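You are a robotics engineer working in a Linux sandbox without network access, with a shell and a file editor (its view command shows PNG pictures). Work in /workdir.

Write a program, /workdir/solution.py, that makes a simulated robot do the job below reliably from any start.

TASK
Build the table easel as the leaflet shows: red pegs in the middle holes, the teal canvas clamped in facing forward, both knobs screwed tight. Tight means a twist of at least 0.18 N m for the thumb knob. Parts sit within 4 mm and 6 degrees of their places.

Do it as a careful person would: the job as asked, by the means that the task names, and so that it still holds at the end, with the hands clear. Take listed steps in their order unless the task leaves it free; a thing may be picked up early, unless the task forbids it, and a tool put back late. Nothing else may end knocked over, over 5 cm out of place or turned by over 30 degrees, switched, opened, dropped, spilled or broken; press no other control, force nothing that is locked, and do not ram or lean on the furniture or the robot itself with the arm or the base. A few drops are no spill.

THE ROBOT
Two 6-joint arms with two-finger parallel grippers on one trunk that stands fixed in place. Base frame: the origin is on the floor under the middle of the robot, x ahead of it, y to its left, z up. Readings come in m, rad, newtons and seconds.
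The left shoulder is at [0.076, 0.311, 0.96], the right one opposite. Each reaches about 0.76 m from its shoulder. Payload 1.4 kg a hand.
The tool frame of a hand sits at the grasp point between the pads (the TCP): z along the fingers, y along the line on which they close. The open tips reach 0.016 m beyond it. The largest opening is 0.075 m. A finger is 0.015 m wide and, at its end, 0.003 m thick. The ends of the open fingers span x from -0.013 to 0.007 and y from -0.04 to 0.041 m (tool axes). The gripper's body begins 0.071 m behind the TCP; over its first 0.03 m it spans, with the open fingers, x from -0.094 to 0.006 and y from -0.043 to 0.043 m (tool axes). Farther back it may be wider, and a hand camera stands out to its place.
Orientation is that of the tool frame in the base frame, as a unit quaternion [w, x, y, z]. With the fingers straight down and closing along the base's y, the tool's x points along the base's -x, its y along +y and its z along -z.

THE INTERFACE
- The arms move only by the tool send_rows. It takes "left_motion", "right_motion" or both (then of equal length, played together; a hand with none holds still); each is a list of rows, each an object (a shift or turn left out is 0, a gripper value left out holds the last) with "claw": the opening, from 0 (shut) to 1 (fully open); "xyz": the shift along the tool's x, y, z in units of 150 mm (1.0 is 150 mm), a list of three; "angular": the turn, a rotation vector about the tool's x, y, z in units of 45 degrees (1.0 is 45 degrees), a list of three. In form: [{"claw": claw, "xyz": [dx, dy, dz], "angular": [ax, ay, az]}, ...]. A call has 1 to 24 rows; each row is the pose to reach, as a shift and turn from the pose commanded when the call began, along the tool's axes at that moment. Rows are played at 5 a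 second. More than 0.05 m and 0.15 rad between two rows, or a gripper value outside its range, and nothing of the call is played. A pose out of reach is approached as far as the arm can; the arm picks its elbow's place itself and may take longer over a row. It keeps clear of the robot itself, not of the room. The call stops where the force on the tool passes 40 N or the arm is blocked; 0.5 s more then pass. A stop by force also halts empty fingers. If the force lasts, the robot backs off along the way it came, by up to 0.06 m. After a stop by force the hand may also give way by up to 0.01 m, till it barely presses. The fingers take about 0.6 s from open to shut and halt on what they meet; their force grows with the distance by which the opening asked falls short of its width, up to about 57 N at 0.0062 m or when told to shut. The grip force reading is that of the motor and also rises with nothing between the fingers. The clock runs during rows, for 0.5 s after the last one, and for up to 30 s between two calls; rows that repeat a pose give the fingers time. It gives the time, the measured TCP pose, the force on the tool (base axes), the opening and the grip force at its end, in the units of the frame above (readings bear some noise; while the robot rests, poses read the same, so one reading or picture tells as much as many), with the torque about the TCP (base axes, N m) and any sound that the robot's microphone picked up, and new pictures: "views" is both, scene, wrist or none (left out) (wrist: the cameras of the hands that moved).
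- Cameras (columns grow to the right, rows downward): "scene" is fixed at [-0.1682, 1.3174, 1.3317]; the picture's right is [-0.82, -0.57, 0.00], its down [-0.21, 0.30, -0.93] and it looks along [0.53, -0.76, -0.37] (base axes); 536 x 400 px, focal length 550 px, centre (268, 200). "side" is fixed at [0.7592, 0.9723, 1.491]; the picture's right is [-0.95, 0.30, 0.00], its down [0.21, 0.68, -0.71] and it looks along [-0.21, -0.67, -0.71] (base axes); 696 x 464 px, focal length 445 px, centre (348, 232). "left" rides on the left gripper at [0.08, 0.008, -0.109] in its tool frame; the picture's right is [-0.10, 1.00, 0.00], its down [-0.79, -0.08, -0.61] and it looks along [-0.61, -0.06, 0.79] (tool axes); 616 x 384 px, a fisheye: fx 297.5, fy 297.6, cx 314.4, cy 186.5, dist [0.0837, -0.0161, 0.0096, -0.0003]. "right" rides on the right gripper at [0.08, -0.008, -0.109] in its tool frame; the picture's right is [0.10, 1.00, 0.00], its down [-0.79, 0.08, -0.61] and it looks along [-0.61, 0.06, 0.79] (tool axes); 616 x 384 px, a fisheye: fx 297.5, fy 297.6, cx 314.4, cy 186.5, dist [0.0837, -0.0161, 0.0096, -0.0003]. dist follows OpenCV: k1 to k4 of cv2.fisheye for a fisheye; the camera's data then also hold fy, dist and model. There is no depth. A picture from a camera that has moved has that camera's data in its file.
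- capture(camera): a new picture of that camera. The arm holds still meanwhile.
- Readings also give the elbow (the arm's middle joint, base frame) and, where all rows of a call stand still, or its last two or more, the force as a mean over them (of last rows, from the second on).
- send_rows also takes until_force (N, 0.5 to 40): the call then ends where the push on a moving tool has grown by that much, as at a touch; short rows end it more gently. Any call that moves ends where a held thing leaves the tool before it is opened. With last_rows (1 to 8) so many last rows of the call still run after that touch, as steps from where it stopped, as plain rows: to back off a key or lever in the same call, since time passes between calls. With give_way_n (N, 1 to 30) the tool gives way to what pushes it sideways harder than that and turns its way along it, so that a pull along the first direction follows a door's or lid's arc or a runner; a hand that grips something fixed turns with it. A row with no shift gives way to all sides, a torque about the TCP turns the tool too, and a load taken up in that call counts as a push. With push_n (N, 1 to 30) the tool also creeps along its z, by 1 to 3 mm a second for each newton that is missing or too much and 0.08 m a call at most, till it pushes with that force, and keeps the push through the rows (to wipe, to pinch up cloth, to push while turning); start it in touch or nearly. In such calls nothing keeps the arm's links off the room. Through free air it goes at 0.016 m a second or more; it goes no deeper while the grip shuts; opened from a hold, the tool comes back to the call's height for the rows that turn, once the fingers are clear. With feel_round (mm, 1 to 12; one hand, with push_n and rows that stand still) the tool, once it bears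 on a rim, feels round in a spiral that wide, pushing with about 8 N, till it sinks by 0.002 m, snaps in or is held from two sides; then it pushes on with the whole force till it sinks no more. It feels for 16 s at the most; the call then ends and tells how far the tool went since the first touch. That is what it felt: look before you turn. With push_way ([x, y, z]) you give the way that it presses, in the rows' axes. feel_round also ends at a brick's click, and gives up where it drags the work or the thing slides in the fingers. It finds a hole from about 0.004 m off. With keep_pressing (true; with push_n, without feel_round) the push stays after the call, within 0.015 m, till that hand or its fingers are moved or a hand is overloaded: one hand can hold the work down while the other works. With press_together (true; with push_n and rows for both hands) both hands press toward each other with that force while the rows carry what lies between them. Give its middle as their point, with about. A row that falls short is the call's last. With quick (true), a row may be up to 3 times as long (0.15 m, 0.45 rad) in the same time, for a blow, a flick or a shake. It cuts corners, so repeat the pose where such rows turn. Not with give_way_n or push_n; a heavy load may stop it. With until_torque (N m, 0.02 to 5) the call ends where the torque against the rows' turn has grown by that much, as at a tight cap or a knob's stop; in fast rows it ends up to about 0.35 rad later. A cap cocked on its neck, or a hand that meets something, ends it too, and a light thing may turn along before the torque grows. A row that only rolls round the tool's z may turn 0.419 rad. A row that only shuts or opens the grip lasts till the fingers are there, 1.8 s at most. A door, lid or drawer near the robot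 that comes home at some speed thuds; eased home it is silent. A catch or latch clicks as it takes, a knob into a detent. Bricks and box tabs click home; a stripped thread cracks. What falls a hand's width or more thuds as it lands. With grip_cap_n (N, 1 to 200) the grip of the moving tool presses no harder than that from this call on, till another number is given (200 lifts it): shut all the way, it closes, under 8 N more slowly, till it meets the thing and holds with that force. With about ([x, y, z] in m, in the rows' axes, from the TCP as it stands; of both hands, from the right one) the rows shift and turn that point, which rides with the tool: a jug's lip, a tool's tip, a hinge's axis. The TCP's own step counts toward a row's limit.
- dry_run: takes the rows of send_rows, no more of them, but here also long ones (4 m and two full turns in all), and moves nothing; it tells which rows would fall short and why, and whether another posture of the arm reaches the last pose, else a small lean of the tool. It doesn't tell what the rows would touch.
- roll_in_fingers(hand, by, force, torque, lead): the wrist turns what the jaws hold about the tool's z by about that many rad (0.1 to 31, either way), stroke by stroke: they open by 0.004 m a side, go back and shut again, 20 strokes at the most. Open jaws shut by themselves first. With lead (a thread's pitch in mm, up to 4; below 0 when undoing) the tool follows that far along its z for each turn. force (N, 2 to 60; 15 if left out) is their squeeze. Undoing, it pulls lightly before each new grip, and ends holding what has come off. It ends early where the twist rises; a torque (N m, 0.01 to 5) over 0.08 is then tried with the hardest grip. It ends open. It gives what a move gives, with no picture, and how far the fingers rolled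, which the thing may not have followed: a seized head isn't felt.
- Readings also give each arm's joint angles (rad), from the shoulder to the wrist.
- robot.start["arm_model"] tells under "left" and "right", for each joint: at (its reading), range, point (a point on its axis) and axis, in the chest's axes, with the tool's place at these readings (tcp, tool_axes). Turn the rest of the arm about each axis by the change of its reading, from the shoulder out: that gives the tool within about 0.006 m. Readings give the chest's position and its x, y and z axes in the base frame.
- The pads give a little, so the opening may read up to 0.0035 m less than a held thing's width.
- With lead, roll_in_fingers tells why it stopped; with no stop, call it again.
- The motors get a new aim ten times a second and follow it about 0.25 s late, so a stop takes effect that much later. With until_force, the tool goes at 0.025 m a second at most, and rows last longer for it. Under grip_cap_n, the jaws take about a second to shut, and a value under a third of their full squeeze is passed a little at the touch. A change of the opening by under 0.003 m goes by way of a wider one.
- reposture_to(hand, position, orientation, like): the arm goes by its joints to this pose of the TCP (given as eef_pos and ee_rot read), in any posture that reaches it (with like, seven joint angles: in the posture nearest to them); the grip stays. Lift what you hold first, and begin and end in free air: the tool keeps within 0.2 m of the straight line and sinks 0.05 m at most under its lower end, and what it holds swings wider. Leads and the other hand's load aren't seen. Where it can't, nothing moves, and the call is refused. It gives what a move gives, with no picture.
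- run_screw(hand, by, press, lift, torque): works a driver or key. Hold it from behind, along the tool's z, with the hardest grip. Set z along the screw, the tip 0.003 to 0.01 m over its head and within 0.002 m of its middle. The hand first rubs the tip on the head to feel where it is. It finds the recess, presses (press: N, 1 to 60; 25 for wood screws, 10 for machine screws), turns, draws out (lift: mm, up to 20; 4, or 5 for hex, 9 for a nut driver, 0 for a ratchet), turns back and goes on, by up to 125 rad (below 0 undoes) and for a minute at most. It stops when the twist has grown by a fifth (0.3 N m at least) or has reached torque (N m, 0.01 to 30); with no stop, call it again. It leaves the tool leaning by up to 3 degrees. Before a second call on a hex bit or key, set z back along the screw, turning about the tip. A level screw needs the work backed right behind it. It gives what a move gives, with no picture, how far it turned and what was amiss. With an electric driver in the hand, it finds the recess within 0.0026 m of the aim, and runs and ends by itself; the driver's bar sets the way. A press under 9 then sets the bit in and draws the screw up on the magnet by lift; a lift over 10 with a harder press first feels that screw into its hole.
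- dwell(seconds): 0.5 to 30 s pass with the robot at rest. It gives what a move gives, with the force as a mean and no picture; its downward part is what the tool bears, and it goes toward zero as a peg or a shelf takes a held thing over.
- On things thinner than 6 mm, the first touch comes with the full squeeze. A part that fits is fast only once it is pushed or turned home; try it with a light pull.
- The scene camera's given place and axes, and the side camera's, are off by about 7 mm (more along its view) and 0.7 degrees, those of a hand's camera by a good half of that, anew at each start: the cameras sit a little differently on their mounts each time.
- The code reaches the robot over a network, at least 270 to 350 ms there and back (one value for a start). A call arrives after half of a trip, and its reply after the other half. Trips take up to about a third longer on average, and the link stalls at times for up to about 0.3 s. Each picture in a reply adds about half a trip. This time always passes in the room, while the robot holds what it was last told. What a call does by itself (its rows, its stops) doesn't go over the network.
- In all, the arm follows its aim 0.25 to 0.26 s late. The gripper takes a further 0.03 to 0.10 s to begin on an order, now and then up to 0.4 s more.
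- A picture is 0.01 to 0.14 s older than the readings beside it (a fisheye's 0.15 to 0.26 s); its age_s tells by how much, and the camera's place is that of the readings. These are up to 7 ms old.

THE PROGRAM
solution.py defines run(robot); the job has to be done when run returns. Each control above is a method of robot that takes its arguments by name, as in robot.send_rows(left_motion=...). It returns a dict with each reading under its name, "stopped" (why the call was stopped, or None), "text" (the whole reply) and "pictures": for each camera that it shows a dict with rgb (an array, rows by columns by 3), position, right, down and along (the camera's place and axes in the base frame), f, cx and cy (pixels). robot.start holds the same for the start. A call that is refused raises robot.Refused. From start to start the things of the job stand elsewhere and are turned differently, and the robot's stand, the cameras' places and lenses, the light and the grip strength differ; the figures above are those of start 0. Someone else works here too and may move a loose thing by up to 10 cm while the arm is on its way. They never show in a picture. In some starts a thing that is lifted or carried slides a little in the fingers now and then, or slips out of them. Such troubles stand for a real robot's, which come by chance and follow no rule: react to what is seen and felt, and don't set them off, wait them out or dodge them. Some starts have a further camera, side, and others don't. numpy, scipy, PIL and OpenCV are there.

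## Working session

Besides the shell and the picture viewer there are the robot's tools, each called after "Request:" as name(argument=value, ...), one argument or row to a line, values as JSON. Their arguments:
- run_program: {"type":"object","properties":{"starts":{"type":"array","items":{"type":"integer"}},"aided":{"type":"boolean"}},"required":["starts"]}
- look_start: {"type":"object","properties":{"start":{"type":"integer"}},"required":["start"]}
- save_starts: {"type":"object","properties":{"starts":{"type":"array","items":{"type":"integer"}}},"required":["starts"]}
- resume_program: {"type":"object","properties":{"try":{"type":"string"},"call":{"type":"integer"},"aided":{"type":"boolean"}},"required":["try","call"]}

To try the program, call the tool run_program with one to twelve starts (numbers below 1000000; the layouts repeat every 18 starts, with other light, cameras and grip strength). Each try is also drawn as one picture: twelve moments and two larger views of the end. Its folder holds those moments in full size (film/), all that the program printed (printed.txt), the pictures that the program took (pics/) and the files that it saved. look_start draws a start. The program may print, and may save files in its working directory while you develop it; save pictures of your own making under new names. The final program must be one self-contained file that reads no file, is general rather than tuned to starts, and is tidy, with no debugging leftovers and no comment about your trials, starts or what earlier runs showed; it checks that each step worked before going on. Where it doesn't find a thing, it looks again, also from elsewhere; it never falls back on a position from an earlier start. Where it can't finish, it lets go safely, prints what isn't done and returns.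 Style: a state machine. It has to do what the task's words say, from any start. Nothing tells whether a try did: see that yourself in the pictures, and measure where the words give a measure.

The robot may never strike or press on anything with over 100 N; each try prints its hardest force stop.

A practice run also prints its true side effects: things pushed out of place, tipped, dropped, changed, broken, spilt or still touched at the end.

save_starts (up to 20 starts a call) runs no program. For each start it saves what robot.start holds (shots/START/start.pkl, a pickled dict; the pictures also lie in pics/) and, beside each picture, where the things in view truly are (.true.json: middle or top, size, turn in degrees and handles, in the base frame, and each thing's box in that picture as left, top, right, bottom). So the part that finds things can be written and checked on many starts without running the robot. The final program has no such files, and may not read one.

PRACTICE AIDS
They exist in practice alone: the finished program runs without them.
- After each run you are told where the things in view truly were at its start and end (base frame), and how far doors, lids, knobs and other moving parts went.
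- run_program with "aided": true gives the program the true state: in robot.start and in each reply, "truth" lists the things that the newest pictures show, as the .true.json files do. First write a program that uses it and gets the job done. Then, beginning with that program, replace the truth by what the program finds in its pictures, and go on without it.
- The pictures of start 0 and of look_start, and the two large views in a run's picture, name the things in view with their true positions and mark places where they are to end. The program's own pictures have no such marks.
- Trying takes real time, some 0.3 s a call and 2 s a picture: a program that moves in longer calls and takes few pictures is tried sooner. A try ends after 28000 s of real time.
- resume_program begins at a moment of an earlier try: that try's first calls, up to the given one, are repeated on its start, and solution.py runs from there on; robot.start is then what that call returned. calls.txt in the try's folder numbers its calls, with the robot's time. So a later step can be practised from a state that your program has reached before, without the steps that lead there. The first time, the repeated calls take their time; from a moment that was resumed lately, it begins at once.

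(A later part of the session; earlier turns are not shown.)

```bash
cd /workdir && cat src/d_vision.py src/ga_finding.py
```

```text
from c_parts import *

# ---------------------------------------------------------------- pictures

# Colours as log(red / green), log(blue / green) and log(brightness), all against the table's:
# the middle and the spread of each.
COLOURS = {
    "table": ((0.0, 0.0, 0.0), (0.045, 0.05, 0.7)),
    "wood": ((0.42, -0.17, 0.4), (0.09, 0.09, 0.7)),
    "brown": ((0.43, -0.07, -0.35), (0.07, 0.08, 0.45)),
    "maroon": ((0.51, -0.01, -0.2), (0.09, 0.09, 0.6)),
    "red": ((1.1, 0.05, -0.2), (0.25, 0.15, 0.7)),
    "black": ((0.19, 0.18, -0.75), (0.08, 0.09, 0.5)),
    "steel": ((0.17, 0.15, -0.1), (0.08, 0.09, 1.0)),
    "teal": ((-0.55, 0.12, -0.1), (0.25, 0.12, 0.6)),
    "linen": ((0.26, 0.05, 0.3), (0.07, 0.08, 0.6)),
    "white": ((0.24, 0.15, 0.7), (0.08, 0.09, 0.35)),
}
USUAL_TABLE_COLOUR = vec(-0.2, -0.2, 5.5)


def colour_near(tints, expected):
    """The colour of a picture's pixels that have about the expected tint, if there are enough."""
    alike = np.abs(tints[..., :2] - expected[:2]).max(2) < 0.06
    return np.median(tints[alike], 0) if alike.mean() > 0.03 else expected


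def table_colours(tints):
    """The greenest of a picture's main colours, if it can be the table's: a list of one, or of none."""
    edges = np.linspace(-0.45, 0.15, 61)
    shares = np.histogram2d(*tints[..., :2].reshape(-1, 2).T, (edges, edges))[0] / tints[..., 0].size
    shares = ndimage.gaussian_filter(shares, 2)
    peaks = edges[np.argwhere((shares == ndimage.maximum_filter(shares, 5)) & (shares > 5e-4))] + 0.005
    return [colour_near(tints, np.r_[peak, USUAL_TABLE_COLOUR[2]])
            for peak in sorted(peaks, key=sum)[:1] if sum(peak) < -0.24]


class Lens:
    """How a hand's fisheye camera maps the room onto its pixels."""

    def __init__(self, picture):
        self.focal = vec(picture["f"], picture.get("fy", picture["f"]))
        self.centre, self.bend = vec(picture["cx"], picture["cy"]), np.array(picture["dist"], float)
        self.size = vec(*np.shape(picture["rgb"])[1::-1])

    def project(self, points):
        """Pixels of points that are given in the camera's frame."""
        off_axis = np.hypot(points[..., 0], points[..., 1]) + 1e-12
        t = np.minimum(np.arctan2(off_axis, points[..., 2]), 1.6)
        k, t2 = self.bend, t * t
        scale = t * (1 + t2 * (k[0] + t2 * (k[1] + t2 * (k[2] + t2 * k[3])))) / off_axis
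        return self.centre + self.focal * points[..., :2] * scale[..., None]

    def inside(self, pixels, border=3):
        return ((pixels > border) & (pixels < self.size - 1 - border)).all(-1)


class View(Lens):
    """A picture of a hand's camera, with what the robot read when it was taken."""

    def __init__(self, arms, hand, picture):
        super().__init__(picture)
        self.hand = hand
        self.postures = {side: (arm.q, arm.opening) for side, arm in arms.items()}
        self.q = inverse(hand, camera_pose(picture) @ inv(arms[hand].mount))[0]
        self.image = cv2.GaussianBlur(np.array(picture["rgb"], np.float32), (0, 0), 0.6)
        red, green, blue = np.moveaxis(cv2.GaussianBlur(self.image, (0, 0), 0.5) + 4, 2, 0)
        tints = np.log(np.dstack([red / green, blue / green, red + green + blue]))
        samples = arms[hand].table_colours
        samples += table_colours(tints) if len(samples) < 7 else []
        self.tints = tints - np.float32(colour_near(tints, np.median(samples or [USUAL_TABLE_COLOUR], 0)))
        glaring_wood = (red > 255) & (self.tints[..., 1] < -0.04) & (self.tints[..., 0] < 0.4)
        self.tints[glaring_wood, 0] = 0.4
        self.likenesses = {}

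    def hands(self, belief):
        """Both hands as they stood when the picture was taken, as (shape, pose)."""
        return [part for side, (q, opening) in self.postures.items()
                for part in hand_shapes(opening, belief.arms[side].tool(self.q if side == self.hand else q))]

    def likeness(self, colours):
        """For each pixel, from 0 to 1, how well it fits one of these colours."""
        if colours not in self.likenesses:
            away = np.min([(((self.tints - np.float32(COLOURS[c][0])) / np.float32(COLOURS[c][1]))
                            ** 2).sum(2) for c in colours], axis=0)
            self.likenesses = {colours: np.minimum(2 * np.exp(-0.5 * away), 1)}
        return self.likenesses[colours]

    def edge_peaks(self, pixels, normals, reach, colours, inner, outer):
        """Along each normal, the likeliest edges within reach: their offsets and their scores.
        inner and outer tell whether the side before it has these colours and the side beyond
        it others."""
        steps = np.arange(-reach - 3, reach + 3.01, 0.5)
        line = pixels[:, None] + steps[:, None] * normals[:, None]
        across = normals[:, None, ::-1] * vec(-1, 1)
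        before, middle, after = (sample(self.image, line + k * across, cv2.INTER_CUBIC)
                                 for k in (-1.2, 0, 1.2))
        profile = (before + middle + after) / 3
        slope = np.linalg.norm(profile[:, 6:-4] - profile[:, 4:-6], axis=2)
        askew = np.linalg.norm(after - before, axis=2)[:, 5:-5] / 2.4
        strength = (slope - askew) / (profile[:, 5:-5].mean(2) + 30)
        like = sample(self.likeness(colours), line)
        score = np.clip((strength - 0.02) / 0.09, 0, 1)
        score *= 1 - inner[:, None] * 0.85 * (1 - np.maximum(like[:, :-10], like[:, 2:-8]))
        score *= 1 - outer[:, None] * 0.7 * np.minimum(like[:, 10:], like[:, 8:-2])
        a, b, c = slope[:, :-2], slope[:, 1:-1], slope[:, 2:]
        score = np.where((b >= a) & (b > c) & self.inside(line[:, 6:-6], 1), score[:, 1:-1], 0)
        offset = steps[6:-6] + np.clip(0.25 * (a - c) / np.minimum(a - 2 * b + c, -1e-9), -0.5, 0.5)
        best = np.argsort(-score, axis=1)[:, :2 + int(reach / 6)]
        return np.take_along_axis(offset, best, 1), np.take_along_axis(score, best, 1)


def sample(image, pixels, how=cv2.INTER_LINEAR):
    return cv2.remap(image, pixels.astype(np.float32), None, how, borderMode=cv2.BORDER_REPLICATE)


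def camera_pose(picture):
    u, _, vt = np.linalg.svd(np.column_stack([picture[k] for k in ("right", "down", "along")]))
    return pose(u @ vt, picture["position"])


def hidden(eye, points, placed, grown):
    """Which points lie behind one of the placed shapes, given as (shape, pose)."""
    result = np.zeros(len(points), bool)
    rays = points - eye
    lengths = (rays ** 2).sum(1)
    for shape, T in placed:
        toward = apply(T, shape.middle) - eye
        nearest = np.clip(rays @ toward / lengths, 0, 1)[:, None] * rays - toward
        near = np.flatnonzero(((nearest ** 2).sum(1) < (shape.radius + grown) ** 2) & ~result)
        if len(near):
            back = inv(T)
            result[near] = shape.hides(apply(back, eye), apply(back, points[near]), grown)
    return result


# ---------------------------------------------------------------- fitting a shape to a picture's edges

class Outline:
    """The edges of a placed shape that a camera should see, as short search lines."""

    def __init__(self, view, camera, shape, T, pivot, others, alike):
        to_camera, eye = inv(camera) @ T, camera[:3, 3]
        k, points, outward, contour = shape.edges_seen_from(apply(inv(T), eye))
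        seen = apply(to_camera, points)
        pixels = view.project(seen)
        run = (view.project(seen + 1e-5 * shape.tangents[k] @ to_camera[:3, :3].T) - pixels) / 1e-5
        length = np.linalg.norm(run, axis=1) * shape.spacing[k]
        spacing = np.clip(length.sum() / 260, 2.0, 7.0)
        use = np.flatnonzero(shape.lots[k] < length / spacing)
        use = use[~shape.hides(apply(inv(T), eye), shape.points[k[use]], -0.0003)]
        self.whole = len(use)
        use = use[view.inside(pixels[use]) & (seen[use, 2] > 0.015)]
        use = use[~hidden(eye, apply(T, points[use]), others, 0.0015)]
        k, seen, self.pixels, run = k[use], seen[use], pixels[use], run[use]
        points, outward = apply(T, points[use]), outward[use] @ T[:3, :3].T
        normals = run[:, ::-1] * vec(-1, 1) / (np.linalg.norm(run, axis=1, keepdims=True) + 1e-9)
        slope = np.stack([((view.project(seen + 1e-5 * e) - self.pixels) * normals).sum(1)
                          for e in camera[:3, :3]], 1) / 1e-5
        sign = np.where((slope * outward).sum(1) < 0, -1.0, 1.0)[:, None]
        self.normals, slope = normals * sign, slope * sign
        self.jacobian = np.hstack([slope, np.cross(points - pivot, slope)])
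        beyond = eye + 6 * (points + 0.002 * outward - eye)
        self.contour, self.rim = contour[use], shape.rim[k]
        self.free = self.contour & ~hidden(eye, beyond, alike + [(shape, T)], 0.0)
        self.weight = np.where(self.free | self.rim, 1.0, 0.4) * np.minimum(spacing / 4, 1)
        self.scale = np.median(np.linalg.norm(slope, axis=1)) if len(use) else 1.0

    def search(self, view, reach, colours):
        inner = np.where(self.contour | self.rim, 1.0, 0.6)
        self.offsets, self.scores = view.edge_peaks(self.pixels, self.normals, reach, colours,
                                                    inner, self.free * 1.0)

    def agreement(self, motions, blur):
        """For each motion, line and edge found there, how well the moved line meets that edge."""
        misses = (motions @ self.jacobian.T)[..., None] - self.offsets
        return self.scores * np.exp(-0.5 * np.minimum((misses / blur) ** 2, 30))

    def best_motion(self, start, spread, blurs, random):
        """The likeliest small motion of the shape and its precision; the shape is expected at
        the motion start, with this covariance."""
        prior = np.linalg.inv(spread)

        def worth(motions, blur):
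            fit = np.log(0.1 + self.agreement(motions, blur).sum(2)) @ self.weight
            return 0.5 * fit - 0.5 * (((motions - start) @ prior) * (motions - start)).sum(1)

        motions = np.zeros((1, 6))
        if blurs[0] > 1.5:
            draws = random.standard_normal((500, 6)) * random.uniform(0.3, 1.5, (500, 1))
            motions = np.vstack([motions, start + draws @ np.linalg.cholesky(spread).T])
            motions = motions[np.argsort(-worth(motions, blurs[0]))[:10]]
        J = self.jacobian
        for blur in blurs:
            share = self.agreement(motions, blur)
            share *= self.weight[:, None] / (0.1 + share.sum(2, keepdims=True)) / blur ** 2
            precision = (J.T * share.sum(2)[:, None]) @ J
            pull = (share * self.offsets).sum(2) @ J + prior @ start
            motions = np.linalg.solve(precision + prior, pull[..., None])[..., 0]
        best = np.argmax(worth(motions, blurs[-1]))
        return motions[best], precision[best]


GOOD_FIT, FAIR_FIT, NO_FIT = 0.62, 0.47, 0.27


class Fit:
    """A shape's pose fitted to one picture. motion is how far it went from the expected pose
    (a shift of the pivot and a turn); quality is the share of its outline that was found."""

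    def __init__(self, view, camera, shape, T, colours, spread, others, alike, random):
        self.pivot = pivot = apply(T, shape.middle)
        self.motion, self.precision = np.zeros(6), np.zeros((6, 6))
        self.quality = self.evidence = self.lines = self.share = 0.0
        doubt = None
        for _ in range(4):
            step = shift(*(pivot + self.motion[:3])) @ pose(rotation(self.motion[3:])) @ shift(*-pivot)
            outline = Outline(view, camera, shape, step @ T, pivot + self.motion[:3], others, alike)
            if len(outline.pixels) < 8:
                self.quality = self.evidence = self.lines = self.share = 0.0
                return
            J = outline.jacobian
            if doubt is None:
                doubt = np.percentile(np.sqrt(((J @ spread) * J).sum(1)), 80)
            finest = max(0.7, 0.0002 * outline.scale)
            outline.search(view, int(np.clip(2.5 * doubt + 2.5, 3, 45)), colours)
            blurs = np.geomspace(np.clip(doubt / 2.5, 1.5 * finest, 7), finest, 6)
            motion, self.precision = outline.best_motion(-self.motion, spread, blurs, random)
            self.motion = self.motion + motion
            found = np.minimum(2 * outline.agreement(motion[None], 1.3 * finest)[0].max(1), 1)
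            firm = outline.weight * np.where(outline.free | outline.rim, 1.0, 0.4)
            self.quality, self.evidence = found @ firm / firm.sum(), found @ firm
            self.lines, self.share = firm.sum(), len(found) / outline.whole
            doubt = np.percentile(np.abs(J @ motion), 90) / 6
            if doubt < 0.25:
                return

    @property
    def good(self):
        return self.quality > GOOD_FIT and self.evidence > 6
# ---------------------------------------------------------------- finding things

WHOLE_TABLE = (0.16, 0.94, -0.56, 0.88)
INVENTORY = {"foot": 1, "leaflet": 1, "ledge": 1, "upright": 2, "clamp": 1, "canvas block": 1,
             "canvas": 1, "rail": 1, "peg block": 1, "peg": 2, "cup": 2, "knob": 2}
IN_GROOVE = shift(0, 0, 0.006)
ON_EASEL = vec(0.002, 0.002, 0.003, 0.02, 0.02, 0.015)

# The ways in which a thing may rest, each with the height at which its outline is plainest.
RESTS = {kind: [(LYING[kind], height)] for kind, height in {
    "foot": 0.026, "leaflet": 0.0, "ledge": 0.0135, "upright": 0.0135, "canvas block": 0.0,
    "clamp": 0.0165, "rail": 0.0115, "peg block": 0.025, "peg": 0.007, "knob": 0.014, "cup": 0.02}.items()}
RESTS["peg"].append((shift(0, 0, 0.026), 0.036))
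SEARCH_COLOURS = {**PAINT, **dict.fromkeys(("canvas block", "peg block", "clamp"), ("brown", "maroon"))}


def silhouette(view, camera, placed):
    """The pixels that these placed shapes cover."""
    mask = np.zeros(view.image.shape[:2], np.uint8)
    for shape, T in placed:
        for solid in shape.solids:
            points = apply(inv(camera) @ T, solid.wires)
            points = points[points[:, 2] > 0.005]
            if len(points) > 2:
                cv2.fillConvexPoly(mask, cv2.convexHull(np.round(view.project(points)).astype(np.int32)), 1)
    return cv2.dilate(mask, np.ones((5, 5), np.uint8))


def colour_map(belief, views, cells, colours, see_through=()):
    """How well the pictures show these colours at each cell, where no known thing is in the way."""
    total, weights = np.zeros((2,) + cells.shape[:2], np.float32)
    size, coarse = cells.shape[1::-1], cv2.resize(cells, None, fx=0.25, fy=0.25, interpolation=cv2.INTER_AREA)
    for view in views:
        camera = belief.camera(view)
        seen = apply(inv(camera), coarse)
        pixels = cv2.resize(view.project(seen).astype(np.float32), size)
        known = [(b.shape, b.pose) for b in belief.bodies if b.kind not in see_through]
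        free = 1 - silhouette(view, camera, known + view.hands(belief)).astype(np.float32)
        weight = cv2.resize((view.inside(view.project(seen), 6) / (seen ** 2).sum(2) ** 2).astype(np.float32), size)
        weight *= sample(free, pixels)
        total += weight * sample(view.likeness(colours), pixels)
        weights += weight
    return (total + 0.3) / (weights + 1)


def stencil(kind, rest, height, pixel):
    """A thing's outline from above as a filter: plus inside it, minus round it and in its holes.
    At height 0, only the front edge of its base is meant."""
    shape = SHAPES[kind]
    middle = apply(rest, shape.middle - (height == 0) * (shape.half[1] - 0.01) * EY) * vec(1, 1, 0)
    count = int(norm((rest[:2, :3] @ shape.half)) / pixel) + 7
    steps = np.arange(-count, count + 1) * pixel
    x, y = np.meshgrid(steps, steps, indexing="ij")
    points = apply(inv(rest), np.dstack([x, y, np.full(x.shape, height)]) + middle)
    inside = shape.depth(points) < 0
    for outline, normal in shape.rims:
        if (rest[:3, :3] @ normal)[2] > 0.9:
            inside &= Solid(np.vstack([outline + 0.05 * normal, outline - 0.05 * normal])).depth(points) > 0
    front = points[..., 1] < shape.corners[:, 1].min() + (0.02 if height == 0 else 1)
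    if height == 0:
        inside = front & (np.abs(points - shape.middle) < shape.half)[..., :2].all(-1)
    away = ndimage.distance_transform_edt(~ndimage.binary_fill_holes(inside)) * pixel
    around = ~inside & front & (away < 0.013) & ((away == 0) | (away > 0.0045))
    return np.float32(inside / inside.sum() - around / around.sum()), middle


def candidates(belief, views, kind, region):
    """The poses, likeliest first, at which the pictures' colours suggest such a thing."""
    shape, found = SHAPES[kind], []
    pixel = 0.004 if shape.radius > 0.06 else 0.002
    x, y = (np.arange(4 * int((high - low) / pixel / 4)) * pixel + low for low, high in (region[:2], region[2:]))
    x, y = np.meshgrid(x, y, indexing="ij")
    for rest, height in RESTS[kind]:
        cells = np.dstack([x, y, np.full(x.shape, TABLE_Z + height)])
        shown = colour_map(belief, views, cells, SEARCH_COLOURS[kind], ("peg block",) * (kind == "peg"))
        kernel, middle = stencil(kind, rest, height, pixel)
        count = 1 if kind in ROUND and abs(rest[2, 2]) > 0.9 else 2 * int(max(1.6 * shape.radius / pixel, 12))
        scores, yaws = np.full(x.shape, -1.0), np.zeros(x.shape)
        for yaw in np.arange(count) * 2 * np.pi / count:
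            spin = cv2.getRotationMatrix2D((len(kernel) // 2,) * 2, np.degrees(yaw), 1)
            score = cv2.filter2D(shown, -1, cv2.warpAffine(kernel, spin, kernel.shape))
            yaws[score > scores], scores = yaw, np.maximum(scores, score)
        if belief.table:
            scores[belief.table.depth(cells) > -0.005] = -1
        for twin in belief.all(kind):
            scores[np.hypot(x - twin.middle[0], y - twin.middle[1]) < 1.5 * shape.half.min()] = -1
        peaks = (scores > 0.2) & (scores == ndimage.maximum_filter(scores, 2 * int(0.012 / pixel) + 1))
        found += [(scores[i, j], flat(x[i, j], y[i, j], TABLE_Z, yaws[i, j]), shift(*-middle) @ rest)
                  for i, j in np.argwhere(peaks)]
    return sorted(found, key=lambda item: -item[0])


def rest_doubt(kind, T):
    tilt = 0.05 if kind == "leaflet" or kind == "peg" and T[2, 2] > 0.9 else 0.001
    size = SHAPES[kind].radius
    return vec(0.002 + 0.02 * size, 0.002 + 0.02 * size, 0.0002 + tilt / 30, tilt, tilt, 0.0018 / size + 0.02)


def best_views(belief, views, kind, T, count):
    """The views that show most of such a thing at T."""
    def lines(view):
        camera = belief.camera(view)
        outline = Outline(view, camera, SHAPES[kind], T, T[:3, 3], belief.scenery(view), [])
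        return outline.weight.sum()
    return sorted(views, key=lines, reverse=True)[:count]


def support(belief, views, kind, T, doubt):
    """How many lines of such a thing's outline at T the views bear out, and how many it has."""
    body = belief.suppose(kind, T, doubt)
    fits = [belief.fit(view, body) for view in views]
    return sum(fit.evidence for fit in fits), sum(fit.lines for fit in fits)


def best_borne_out(belief, views, kind, options, changes):
    """Of these candidates, changed in these ways and turned either way round, the one whose
    outline the views show best: a list of one, or of none."""
    most, best = 0.0, []
    for score, spot, rest in options:
        telling = best_views(belief, views, kind, spot @ rest, 3)
        flips = kind in ("foot", "ledge", "upright", "clamp") or kind in ROUND and abs(rest[2, 2]) < 0.9
        for change, flip in itertools.product(changes, (0, np.pi)[:1 + flips]):
            changed = spot @ change @ turn(EZ, flip)
            T = changed @ rest
            evidence, lines = support(belief, telling, kind, T, rest_doubt(kind, T))
            quality = evidence / (lines + 3)
            print("   cand", kind, "%.2f %.2f %d" % (score, quality, lines), T[:3, 3] * 1e3, np.degrees(yaw_of(T)).round())  #D
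            if quality > 0.45 and quality * score ** 0.5 > most:
                most, best = quality * score ** 0.5, [(score, changed, rest)]
    return best


def find(belief, views, kind, region=WHOLE_TABLE):
    """The pose of one more thing of this kind that the views show on the table, or None."""
    if kind == "canvas":
        return find_canvas(belief, views)
    options, best = candidates(belief, views, kind, region)[:4], []
    options = [option for option in options if option[0] > 0.7 * options[0][0]]
    for yaws in ([0], [-0.35, -0.17, 0.17, 0.35]):
        best = best or best_borne_out(belief, views, kind, options, [turn(EZ, yaw) for yaw in yaws])
    if kind == "upright":
        best = best_borne_out(belief, views, kind, best, [shift(0, 0.012 * k, 0) for k in range(-2, 3)])
    return next((spot @ rest for _, spot, rest in best), None)


def find_on_easel(belief, views, place, depths):
    """The pose at which the views show a part on its way into this place, or None."""
    seat, best = belief.foot.pose @ place.local, (FAIR_FIT, None)
    for depth in depths:
        T = seat @ shift(0, 0, depth)
        evidence, lines = support(belief, views, place.kind, T, ON_EASEL)
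        print("   on easel", place.kind, "%.0f %.2f %d" % (depth * 1e3, evidence / (lines + 3), lines))  #D
        best = max(best, (evidence / (lines + 3), T), key=lambda item: item[0])
    return best[1]


def learn_from(belief, views, body):
    for view in views:
        fit = belief.fit(view, body)
        if fit.good:
            belief.learn(fit)


def settle_on(belief, views, kind, T):
    """Add a thing at about T, and learn from all the views that show it."""
    order = best_views(belief, views, kind, T, len(views))
    learn_from(belief, order, belief.add(kind, T, rest_doubt(kind, T)))


def find_again(belief, views, body, region, place=None):
    """Put a lost body where the views show it: at this place of the easel, if one is given, or
    on the table. Tells whether they do."""
    with belief.lacking([body] + belief.riders(body)):
        depths = np.linspace(0, place.entry, 2 + int(place.entry / 0.006)) if place else []
        on_easel = place and find_on_easel(belief, views, place, depths)
        T = find(belief, views, body.kind, region) if on_easel is None else on_easel
    if T is None:
        return False
    if on_easel is None:
        belief.put(body, None, T, rest_doubt(body.kind, T))
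    else:
        belief.put(body, belief.foot, T, ON_EASEL)
    learn_from(belief, best_views(belief, views, body.kind, T, len(views)), body)
    return True


def find_first_foot(belief, views):
    """Find the foot before the arms' errors are known: in the one picture that shows it best."""
    scores = [(candidates(belief, [view], "foot", (0.2, 0.9, -0.3, 0.7)) + [(0,)])[0][0] for view in views]
    for k in np.argsort(scores)[::-1][:3]:
        T = find(belief, [views[k]], "foot")
        if T is not None:
            settle_on(belief, [views[k]], "foot", T)
            foot = belief.foot
            belief.loosen(foot, (0.02, 0.02, 0, 0, 0, 0.06))
            learn_from(belief, [views[k]] + [views[j] for j in np.argsort(scores)[::-1] if j != k], foot)
            return foot
    return None


def hints(belief, views, kinds):
    """Points on the table at which the views' colours suggest things of these kinds."""
    return np.array([spot[:3, 3] + 0.015 * EZ for kind in kinds if kind in RESTS
                     for _, spot, _ in candidates(belief, views, kind, WHOLE_TABLE)[:2]])


def find_canvas(belief, views):
    """The canvas stands in its block's groove; its teal face tells which way round."""
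    best = 0.15, None
    x, z = np.meshgrid(np.linspace(-0.06, 0.06, 24), np.linspace(0.03, 0.09, 12))
    for block in belief.all("canvas block"):
        for T in (block.pose @ IN_GROOVE, block.pose @ turn(EZ, np.pi) @ IN_GROOVE):
            face = apply(T, np.dstack([x, np.full(x.shape, -0.008), z]))
            facing = [view for view in views if apply(inv(T), belief.camera(view)[:3, 3])[1] < -0.03]
            teal = colour_map(belief, facing, face, ("teal",), ("canvas block",)).mean() * bool(facing)
            print("   teal", teal)  #D
            best = max(best, (teal, T), key=lambda item: item[0])
    return best[1]


def take_stock(belief, views):
    """Find in the views what is still missing of the inventory; tells which kinds remain missing.
    The knobs are found anew each time, as a cup seen from afar may pass for one."""
    belief.bodies = [body for body in belief.bodies if body.kind != "knob"]
    if not belief.all("foot") and not find_first_foot(belief, views):
        return list(INVENTORY)
    belief.table = table_outline(belief, views)
    for kind, count in INVENTORY.items():
        for _ in range(count - len(belief.all(kind))):
            T = find(belief, views, kind)
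            if T is not None:
                settle_on(belief, views, kind, T)
    return [kind for kind, count in INVENTORY.items() if len(belief.all(kind)) < count]
```

```bash
cd /workdir && cat src/j_hands.py src/c_parts.py
```

```text
from i_stand import *

# ---------------------------------------------------------------- handling parts

ON_TABLE = vec(0.002, 0.002, 2e-4, 1e-3, 1e-3, 0.02)
IN_HAND = vec(0.0015, 0.0005, 0.0015, 0.012, 0.03, 0.012)
BUMPED = vec(0.001, 0.001, 0, 0, 0, 0.008)
LOST = 2
LIGHT = ("upright", "peg", "ledge", "clamp", "rail", "knob", "cup")


def table_points(belief, region):
    x, y = np.meshgrid(np.linspace(*region[:2], 16), np.linspace(*region[2:], 20))
    points = np.column_stack([x.ravel(), y.ravel(), np.full(x.size, TABLE_Z + 0.015)])
    return points[belief.table.depth(points) < 0] if belief.table else points


class Hands(Driver):
    """Looks at parts, picks them up, sets them down and slides the easel."""

    def __init__(self, robot):
        super().__init__(robot)
        self.planner, self.views = Planner(self.belief), {}

    def look(self, arm, needed=None):
        """Take a picture, or two if nothing fits the first, and learn where the things near the
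        camera are. Tells how well the needed body fits."""
        for _ in range(2):
            view = self.views[arm] = self.picture(arm)
            eye = self.belief.camera(view)[:3, 3]
            near = [b for b in self.belief.bodies if b is needed or norm(b.middle - eye) < 0.25 + 2 * b.shape.radius]
            fits = self.belief.observe(view, sorted(near, key=lambda b: (b.kind != "foot", -b.shape.radius)), needed)
            self.seen(arm, view, fits)  #D
            telling = [fit.quality for fit in fits.values() if fit.lines > 15]
            if len(telling) < 2 or np.median(telling) > NO_FIT:
                break
        return fits.get(needed)

    def lose(self, body, text):
        body.missed = LOST
        raise Trouble(f"the {body.kind} {text}")

    def cover(self, points, count, earlier=()):
        """Take up to so many pictures that between them show these points on the table, above
        all those that the earlier views do not show."""
        views, wanted, random = [], np.ones(len(points)), self.belief.random
        placed = self.belief.placed(self.arms.values())
        for view in earlier:
            wanted *= 1 - 0.7 * shown(self.arms[view.hand], view.q, points, placed)
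        enough = 0.12 * wanted.sum()
        for _ in range(count if len(points) else 0):
            options = []
            for arm in self.arms.values():
                room = self.room(arm)
                room.other = None
                for target in random.choice(points, 4, p=wanted / wanted.sum()):
                    options += [(shown(arm, q, points, placed), arm, q)
                                for q in vantages(arm, target, room, (0.17, 0.42), random)[:8]]
            for shows, arm, q in sorted(options, key=lambda option: -option[0] @ wanted)[:3]:
                try:
                    self.park(self.other(arm))
                    self.travel(arm, q, opening=None if self.belief.held(arm) else FULL_OPENING, patience=60)
                except Trouble:
                    continue
                self.look(arm)
                views.append(self.views[arm])
                wanted *= 1 - 0.9 * shows
                break
            if len(views) > 1 and wanted.sum() < enough:
                break
        return views

    def watch(self, arm, points, bodies, lines=(), shunned=()):
        """Bring the arm's camera to a good look at two bodies, clear of the poses that the other
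        hand is to go through. Tells whether it could."""
        other, room = self.other(arm), self.room(arm, FULL_OPENING)
        held = self.belief.held(other)
        room.obstacles += [(shape, T) for T in lines for shape in (jaws(40), PALM, CAMERA)]
        room.obstacles += [(held.shape, T @ held.local) for T in lines if held]
        postures = best_vantages(self.belief, arm, other, points, bodies, room)
        for q in [q for q in postures if all(joint_way(q, old) > 0.12 for old in shunned)][:6]:
            try:
                self.travel(arm, q, opening=None if self.belief.held(arm) else FULL_OPENING, patience=40)
                return True
            except Trouble:
                pass
        return False

    def views_of(self, arm, bodies, point, count=2):
        """Look at two bodies, near this point, from up to so many sides."""
        views = []
        for _ in range(count):
            if self.watch(arm, [point], bodies, shunned=[view.q for view in views]):
                self.look(arm, bodies[1])
                views.append(self.views[arm])
        return views

    def park(self, arm, other_is_busy=False):
        """Take the arm out to its side; if the other arm is in the way and not busy, that one goes first."""
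        if joint_way(arm.q, parked(arm)) < 0.03:
            return
        try:
            self.travel(arm, parked(arm), patience=120)
        except Trouble:
            if not other_is_busy:
                self.travel(self.other(arm), parked(self.other(arm)))
            self.travel(arm, parked(arm))

    def go(self, arm, T, **options):
        """Travel to a pose of the tool; the other arm makes way if it has to."""
        q = arm.solve(T)[0]
        alone = self.room(arm, FULL_OPENING)
        alone.obstacles = []
        way = np.linspace(arm.q, q, 12)
        near_other = alone.gaps(way, True)
        alone.other = None
        if (near_other < alone.gaps(way, True)).any():
            self.park(self.other(arm))
        self.travel(arm, q, **options)

    def withdraw(self, arm, up=EZ):
        """Take the hand straight away from the things round it."""
        T, room, best = arm.tool(), self.room(arm), None
        x, z = T[:3, 0], T[:3, 2]
        for way in (up, up - z, -z, x - z, -x - z, x, -x, 0.4 * x - z, -0.4 * x - z):
            for length in (0.03, 0.05):
                goal = moved(T, unit(way) * length)
                Q, spare = arm.solve(np.array([blend(T, goal, s) for s in np.linspace(0, 1, 8)]))
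                gaps = room.gaps(Q, True)
                worth = (min(room.gaps(Q[-1])[0], 0.02) + 3 * min(gaps.min() - min(gaps[0], 0.004), 0)
                         + 0.1 * min(spare.min() - 0.03, 0) - 0.05 * length)
                if best is None or worth > best[0]:
                    best = worth, goal
        arm.bias = np.zeros(6)
        self.line(arm, best[1], 0.05)

    def widest_opening(self, arm, q, width):
        """How far the jaws may open round something this wide, in this posture."""
        options = [opening_for(width, side) for side in (0.013, 0.010, 0.007)]
        gaps = [min(self.room(arm, o).gaps(q, True)[0], 0.008) for o in options]
        return options[np.argmax(np.round(gaps, 3))]

    def has_moved(self, body, view):
        """Whether the view shows a lying body plainly better somewhere else nearby; if so, it is put there."""
        belief, (x, y, _), reach = self.belief, body.middle, 0.11 + body.shape.radius
        with belief.lacking([body]):
            T = find(belief, [view], body.kind, (x - reach, x + reach, y - reach, y + reach))
            if T is None or norm(apply(T, body.shape.middle) - body.middle) < 0.008:
                return False
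            there, here = (support(belief, [view], body.kind, at, rest_doubt(body.kind, at)) for at in (T, body.pose))
        print("  moved?", body.kind, there, here, T[:3, 3] * 1e3)  #D
        if there[0] / (there[1] + 3) < max(here[0] / (here[1] + 3) + 0.12, GOOD_FIT):
            return False
        belief.put(body, None, T, rest_doubt(body.kind, T))
        learn_from(belief, [view], body)
        body.missed = 0
        return True

    def confirm(self, arm, body, least):
        """Look whether a body still lies where it did."""
        block = self.belief.block_under(body) if body.kind == "canvas" else None
        fit = self.look(arm, block or body)
        if fit.lines > 10 and fit.quality < 0.75 and body.parent is None and body.kind in LIGHT:
            if self.has_moved(body, self.views[arm]):
                raise Trouble(f"the {body.kind} has been moved")
        if fit.lines > (30 if block else 10) and fit.quality < least:
            self.lose(block or body, "is not where it was")
        return fit.quality

    def grip(self, body, hold):
        """Take hold of a body where it is."""
        arm, way, belief = hold.arm, hold.way, self.belief
        if body.parent is None:
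            belief.loosen(body, ON_TABLE * vec(1, 1, 0, 0, 0, 1))
        opening = self.widest_opening(arm, arm.solve(body.pose @ hold.T)[0], hold.opening(0))
        self.go(arm, moved(body.pose @ hold.T, LIFT * way), opening=opening)
        quality = self.confirm(arm, body, NO_FIT)
        self.hover(arm, moved(body.pose @ hold.T, 0.018 * way))
        self.confirm(arm, body, FAIR_FIT if quality < FAIR_FIT else 0.0)
        self.close_on(body, hold.arm, hold.T, hold.grasp.width, hold.skew)
        slid = (inv(body.pose @ hold.T) @ arm.tool())[:3, 3] * vec(1, 0, 1)
        belief.put(body, arm, arm.tool() @ inv(hold.grasp.T @ shift(*slid)), np.zeros(6))
        belief.loosen(body, IN_HAND, arm.tool())
        belief.loosen(body, (0, 0, 0, 0, 0, hold.skew / 3), shift(*arm.tool()[:3, 3]))

    def close_on(self, body, arm, tool, width, skew=0.0):
        """Glide to this pose on the body and shut the jaws; they have to meet it at this width."""
        for move, allowed in ((self.glide, 0.002), (self.hover, 0.002), (self.hover, 0.004), (self.glide, 0.0)):
            move(arm, body.pose @ tool, 0.004)
            miss = apart(arm.tool(), body.pose @ tool)[0]
            if miss < allowed:
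                break
        print("  grip miss", delta(body.pose @ tool, arm.tool()))  #D
        if miss > 0.006:
            raise Trouble(f"the fingers stop {miss * 1000:.0f} mm from their place on the {body.kind}")
        before = arm.opening
        self.jaws_to(arm, 0.0)
        shut = arm.opening
        print("  opening %.1f" % (shut * 1e3))  #D
        if not -0.004 < shut - width < 0.002 + 0.015 * abs(skew):
            self.jaws_to(arm, before)
            self.lose(body, f"should hold the jaws {width * 1000:.0f} mm apart, but they shut to {shut * 1000:.0f} mm")

    def pick(self, body, hold):
        """Grip a body and lift it. The canvas takes its block along as it turns into the jaws."""
        block = self.belief.block_under(body) if body.kind == "canvas" else None
        offset = block and inv(body.pose) @ block.pose
        self.grip(body, hold)
        if block:
            self.belief.put(block, None, laid_flat(block, body.pose @ offset), ON_TABLE * vec(2, 2, 1, 1, 1, 3))
        before = body.local  #D
        start = hold.arm.tool()
        self.line(hold.arm, moved(start, LIFT * EZ))
        fit = self.look(hold.arm, body)
        print("  in hand change", delta(before, body.local))  #D
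        if fit.lines > 25 and fit.quality < NO_FIT + 0.1:
            self.glide(hold.arm, start, 0.004)
            self.let_go(body, None, body.last_rest, ON_TABLE)
            self.withdraw(hold.arm)
            self.lose(body, "does not sit in the fingers as it should")
        lack = LIFT - np.diff(lowest(body.shape, np.array([body.last_rest, body.pose])))[0]
        higher = moved(hold.arm.tool(), lack * EZ)
        if lack > 0.012 and hold.arm.solve(higher)[1] > 0.02:
            self.line(hold.arm, higher)

    def as_held(self, body):
        """The hold in which the body now truly sits."""
        return Hold(body.parent, Grasp(inv(body.local), body.parent.opening + 0.001, 0.0), np.eye(4), 1.0)

    def let_go(self, body, parent, T, doubt):
        arm = body.parent
        if arm.opening > EMPTY:
            self.relax(arm)
        self.belief.put(body, parent, T, doubt)
        self.jaws_to(arm, self.widest_opening(arm, arm.q, arm.opening))
        arm.bias = np.zeros(6)

    def set_down(self, body, spot):
        arm, grasp = body.parent, self.as_held(body).grasp
        tools = [moved(spot, rise * EZ) @ hold.T for rise in (0, 0.003, 0.006)
                 for hold in self.planner.picks(body, moved(spot, rise * EZ), choices=[grasp], arms=[arm])
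                 if abs((spot @ hold.T)[2, 1]) < 0.2]
        if not tools:
            raise Trouble(f"the {body.kind} cannot be set down as it is held")
        self.go(arm, moved(tools[0], 0.03 * EZ), speed=0.15)
        self.look(arm, body)
        self.hover(arm, moved(tools[0], 0.008 * EZ))
        self.glide(arm, moved(tools[0], -0.002 * EZ))
        self.let_go(body, None, laid_flat(body, body.pose), ON_TABLE)
        self.withdraw(arm)
        fit = self.look(arm, body)
        if fit.lines > 10 and fit.quality < NO_FIT:
            body.missed = LOST

    def drag(self, foot, hold, T):
        """Move the held foot toward T, and pull the harder next time the more it lags. Tells the lag."""
        arm = hold.arm
        self.follow(arm, self.straight(arm, arm.tool(arm.aim), T @ hold.T, 4), 0.06)
        arm.bias = arm.bias + 0.7 * np.clip(arm.aim - arm.q, -0.04, 0.04)
        print("  slid", delta(T, foot.pose), arm.bias * 1e3)  #D
        return apart(T, foot.pose)[0]

    def slide(self, foot, hold, path):
        """Take hold of the easel's foot and slide it along the table through these poses."""
        arm = hold.arm
        self.park(self.other(arm))
        self.grip(foot, hold)
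        try:
            for T in path[1:] + path[-1:]:
                if not any(self.drag(foot, hold, T) < 0.013 for _ in range(4)):
                    break
        finally:
            foot.missed = LOST * (arm.opening < EMPTY)
            self.let_go(foot, None, laid_flat(foot, foot.pose), ON_TABLE * vec(2, 2, 1, 1, 1, 2))
        self.withdraw(arm)
        self.look(arm, foot)
        print("  easel at", delta(path[-1], foot.pose))  #D
from b_shapes import *

# ---------------------------------------------------------------- the parts, in metres

TABLE_Z = 0.74
LEAN = rad(12)
POST_X = 0.05
POST_LENGTH, STUD_END, MIDDLE_HOLE = 0.2455, 0.267, 0.070
MORTISE_DEPTH = 0.0378
CUP_X, CANVAS_X = 0.106, 0.076

# The top of the foot's cross bar, with z along the uprights and y to the back.
BAR = shift(0, -0.0132, 0.0548) @ turn(EX, -LEAN)
ON_SIDE = turn(EX, np.pi / 2)
BOTH = (-1, 1)

SHAPES = {
    "foot": Shape(
        [slab(0.028, 0.205, 0, 0.034, x=s * 0.099) for s in BOTH]
        + [slab(0.174, 0.030, 0.007, 0.027, y=0.0776), apply(BAR, slab(0.170, 0.038, -0.044, 0))],
        [(apply(BAR, oblong(0.0204, 0.0144, 0, s * POST_X)), BAR[:3, 2]) for s in BOTH]),
    "upright": Shape(
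        [slab(0.020, 0.014, 0, 0.234),
         np.vstack([oblong(0.020, 0.014, 0.234), oblong(0.012, 0.0075, POST_LENGTH)]),
         turned((0.0026, POST_LENGTH), (0.0026, STUD_END - 0.003), (0.0008, STUD_END))],
        [(apply(shift(0, 0, MIDDLE_HOLE + k * 0.02) @ ON_SIDE, circle(0.0033, s * 0.007, sides=12)),
          -s * EY) for s in BOTH for k in (-1, 0, 1)]),
    "peg": Shape([turned((0.007, 0), (0.007, 0.016)),
                  turned((0.0015, -0.02), (0.0029, -0.016), (0.0029, 0))]),
    "ledge": Shape(
        [slab(0.262, 0.058, 0, 0.014), slab(0.152, 0.005, 0.014, 0.020, y=-0.020)],
        [(oblong(0.0213, 0.015, 0.014, s * POST_X, 0.014), EZ) for s in BOTH]
        + [(circle(0.0165, 0.014, s * CUP_X, -0.001, 32), EZ) for s in BOTH]),
    "canvas": Shape([slab(2 * CANVAS_X, 0.016, 0, 0.102)]),
    "clamp": Shape(
        [slab(0.140, 0.048, 0.004, 0.017), slab(0.140, 0.005, 0, 0.004, y=-0.0215)],
        [(oblong(0.021, 0.015, 0.017, s * POST_X, 0.009), EZ) for s in BOTH]),
    "rail": Shape([slab(0.140, 0.022, 0, 0.012)],
                  [(circle(0.0036, 0.012, s * POST_X, 0, 12), EZ) for s in BOTH]),
    "knob": Shape([turned((0.0078, 0), (0.0078, 0.005)),
                   turned((0.0136, 0.005), (0.0136, 0.0175), (0.009, 0.0193), (0.003, 0.020))]),
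    "cup": Shape([turned((0.0135, 0), (0.0157, 0.003), (0.0157, 0.013)),
                  turned((0.019, 0.013), (0.019, 0.028))], plain_above=0.02),
    "peg block": Shape([slab(0.084, 0.032, 0, 0.026)]),
    "canvas block": Shape([slab(0.176, 0.060, 0, 0.026)]),
    "leaflet": Shape([[(s * 0.21, y, z) for s in BOTH
                       for y, z in ((-0.0965, 0), (0.045, 0.265), (0.048, 0.263), (-0.093, 0))]]),
}
PAINTING = Shape([slab(0.1504, 0.0002, 0.0008, 0.1012, y=-0.008)])

# How each part lies on the table, and the turns about its z axis that leave it the same.
LYING = {kind: np.eye(4) for kind in SHAPES}
LYING.update(upright=shift(0, 0, 0.007) @ ON_SIDE, peg=shift(0, 0, 0.007) @ ON_SIDE)
SYMMETRY = {"upright": 2, "rail": 2, "peg": 24, "knob": 24, "cup": 24}
SPINS = {kind: np.array([turn(EZ, 2 * np.pi * k / SYMMETRY.get(kind, 1))
                         for k in range(SYMMETRY.get(kind, 1))]) for kind in SHAPES}
ROUND = ("peg", "knob", "cup")


THREADED = ("ledge", "clamp", "rail")


class Place:
    """Where a part belongs, in the foot's frame. It goes in along its own -z, first meets the
    easel at the distance entry from there, and slides the distance drop by its own weight.
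    A covered part lies under the ledge, where it can be pushed but not gripped."""

    def __init__(self, kind, x, y, z, entry, turned_by=np.eye(4)):
        self.kind, self.entry, self.drop = kind, entry, 0.004 * (kind == "cup")
        self.local = BAR @ shift(x, y, z - MORTISE_DEPTH) @ turned_by
        self.body, self.done, self.covered = None, False, False


def leaflet_steps():
    """The places in the leaflet's order, step by step."""
    shelf = MIDDLE_HOLE + 0.021
    return [[Place("upright", s * POST_X, 0, 0, MORTISE_DEPTH) for s in BOTH],
            [Place("peg", s * POST_X, -0.007, MIDDLE_HOLE, 0.020, ON_SIDE) for s in BOTH],
            [Place("ledge", 0, -0.014, shelf - 0.014, STUD_END - shelf + 0.014)],
            [Place("canvas", 0, -0.016, shelf, 0.006)],
            [Place("clamp", 0, -0.009, shelf + 0.098, STUD_END - shelf - 0.098)],
            [Place("rail", 0, 0, POST_LENGTH, STUD_END - POST_LENGTH)],
            [Place("knob", s * POST_X, 0, POST_LENGTH + 0.012, STUD_END - POST_LENGTH - 0.012)
             for s in BOTH],
            [Place("cup", s * CUP_X, -0.015, shelf - 0.014, 0.014) for s in BOTH]]


SEATS = {step[0].kind: step[0].local for step in leaflet_steps()}


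def overlap(kind, T):
    """How far a part at this pose on the foot would be sunk into the parts that bear or guide it."""
    middle = SHAPES[kind].middle
    x, y, z = apply(inv(SEATS[kind]) @ T, middle) - middle
    return max(-z, np.hypot(x, y) * (kind in THREADED))


# A finger by its cross-sections: level along the tool's z, thickness, back edge.
FINGER_LEVELS = ((0.0154, 0.0024, -0.0067), (-0.0117, 0.0073, -0.0266),
                 (-0.0494, 0.023, -0.084), (-0.063, 0.0231, -0.098))
FINGER_FRONT, FULL_OPENING, EMPTY = 0.006, 0.0749, 0.004


def finger_shape(side):
    a, b, c, d = (np.array([(x, y, z) for x in (FINGER_FRONT, back) for y in (0, side * thick)])
                  for z, thick, back in FINGER_LEVELS)
    return Shape([np.vstack([a, b]), np.vstack([b, c, d])], crease=np.pi)


FINGERS = {side: finger_shape(side) for side in BOTH}
PALM = Shape([box(-0.094, 0.007, -0.045, 0.045, -0.105, -0.067),
              turned((0.033, -0.20), (0.033, -0.105))[::2] + vec(-0.044, 0, 0)])
CAMERA = Shape([np.vstack([box(0.076, 0.088, -0.024, 0.024, -0.142, -0.093),
                           box(0.065, 0.103, -0.024, 0.024, -0.128, -0.109)]),
                box(-0.02, 0.07, -0.014, 0.014, -0.132, -0.110)])
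TRUNK = Shape([box(-0.12, 0.155, -0.40, 0.40, 0.80, 0.95)])


@functools.cache
def jaws(opening):
    """Both fingers as one shape, at an opening in whole millimetres."""
    return Shape([solid.corners + s * opening / 2000 * EY
                  for s in BOTH for solid in FINGERS[s].solids], crease=np.pi)
```

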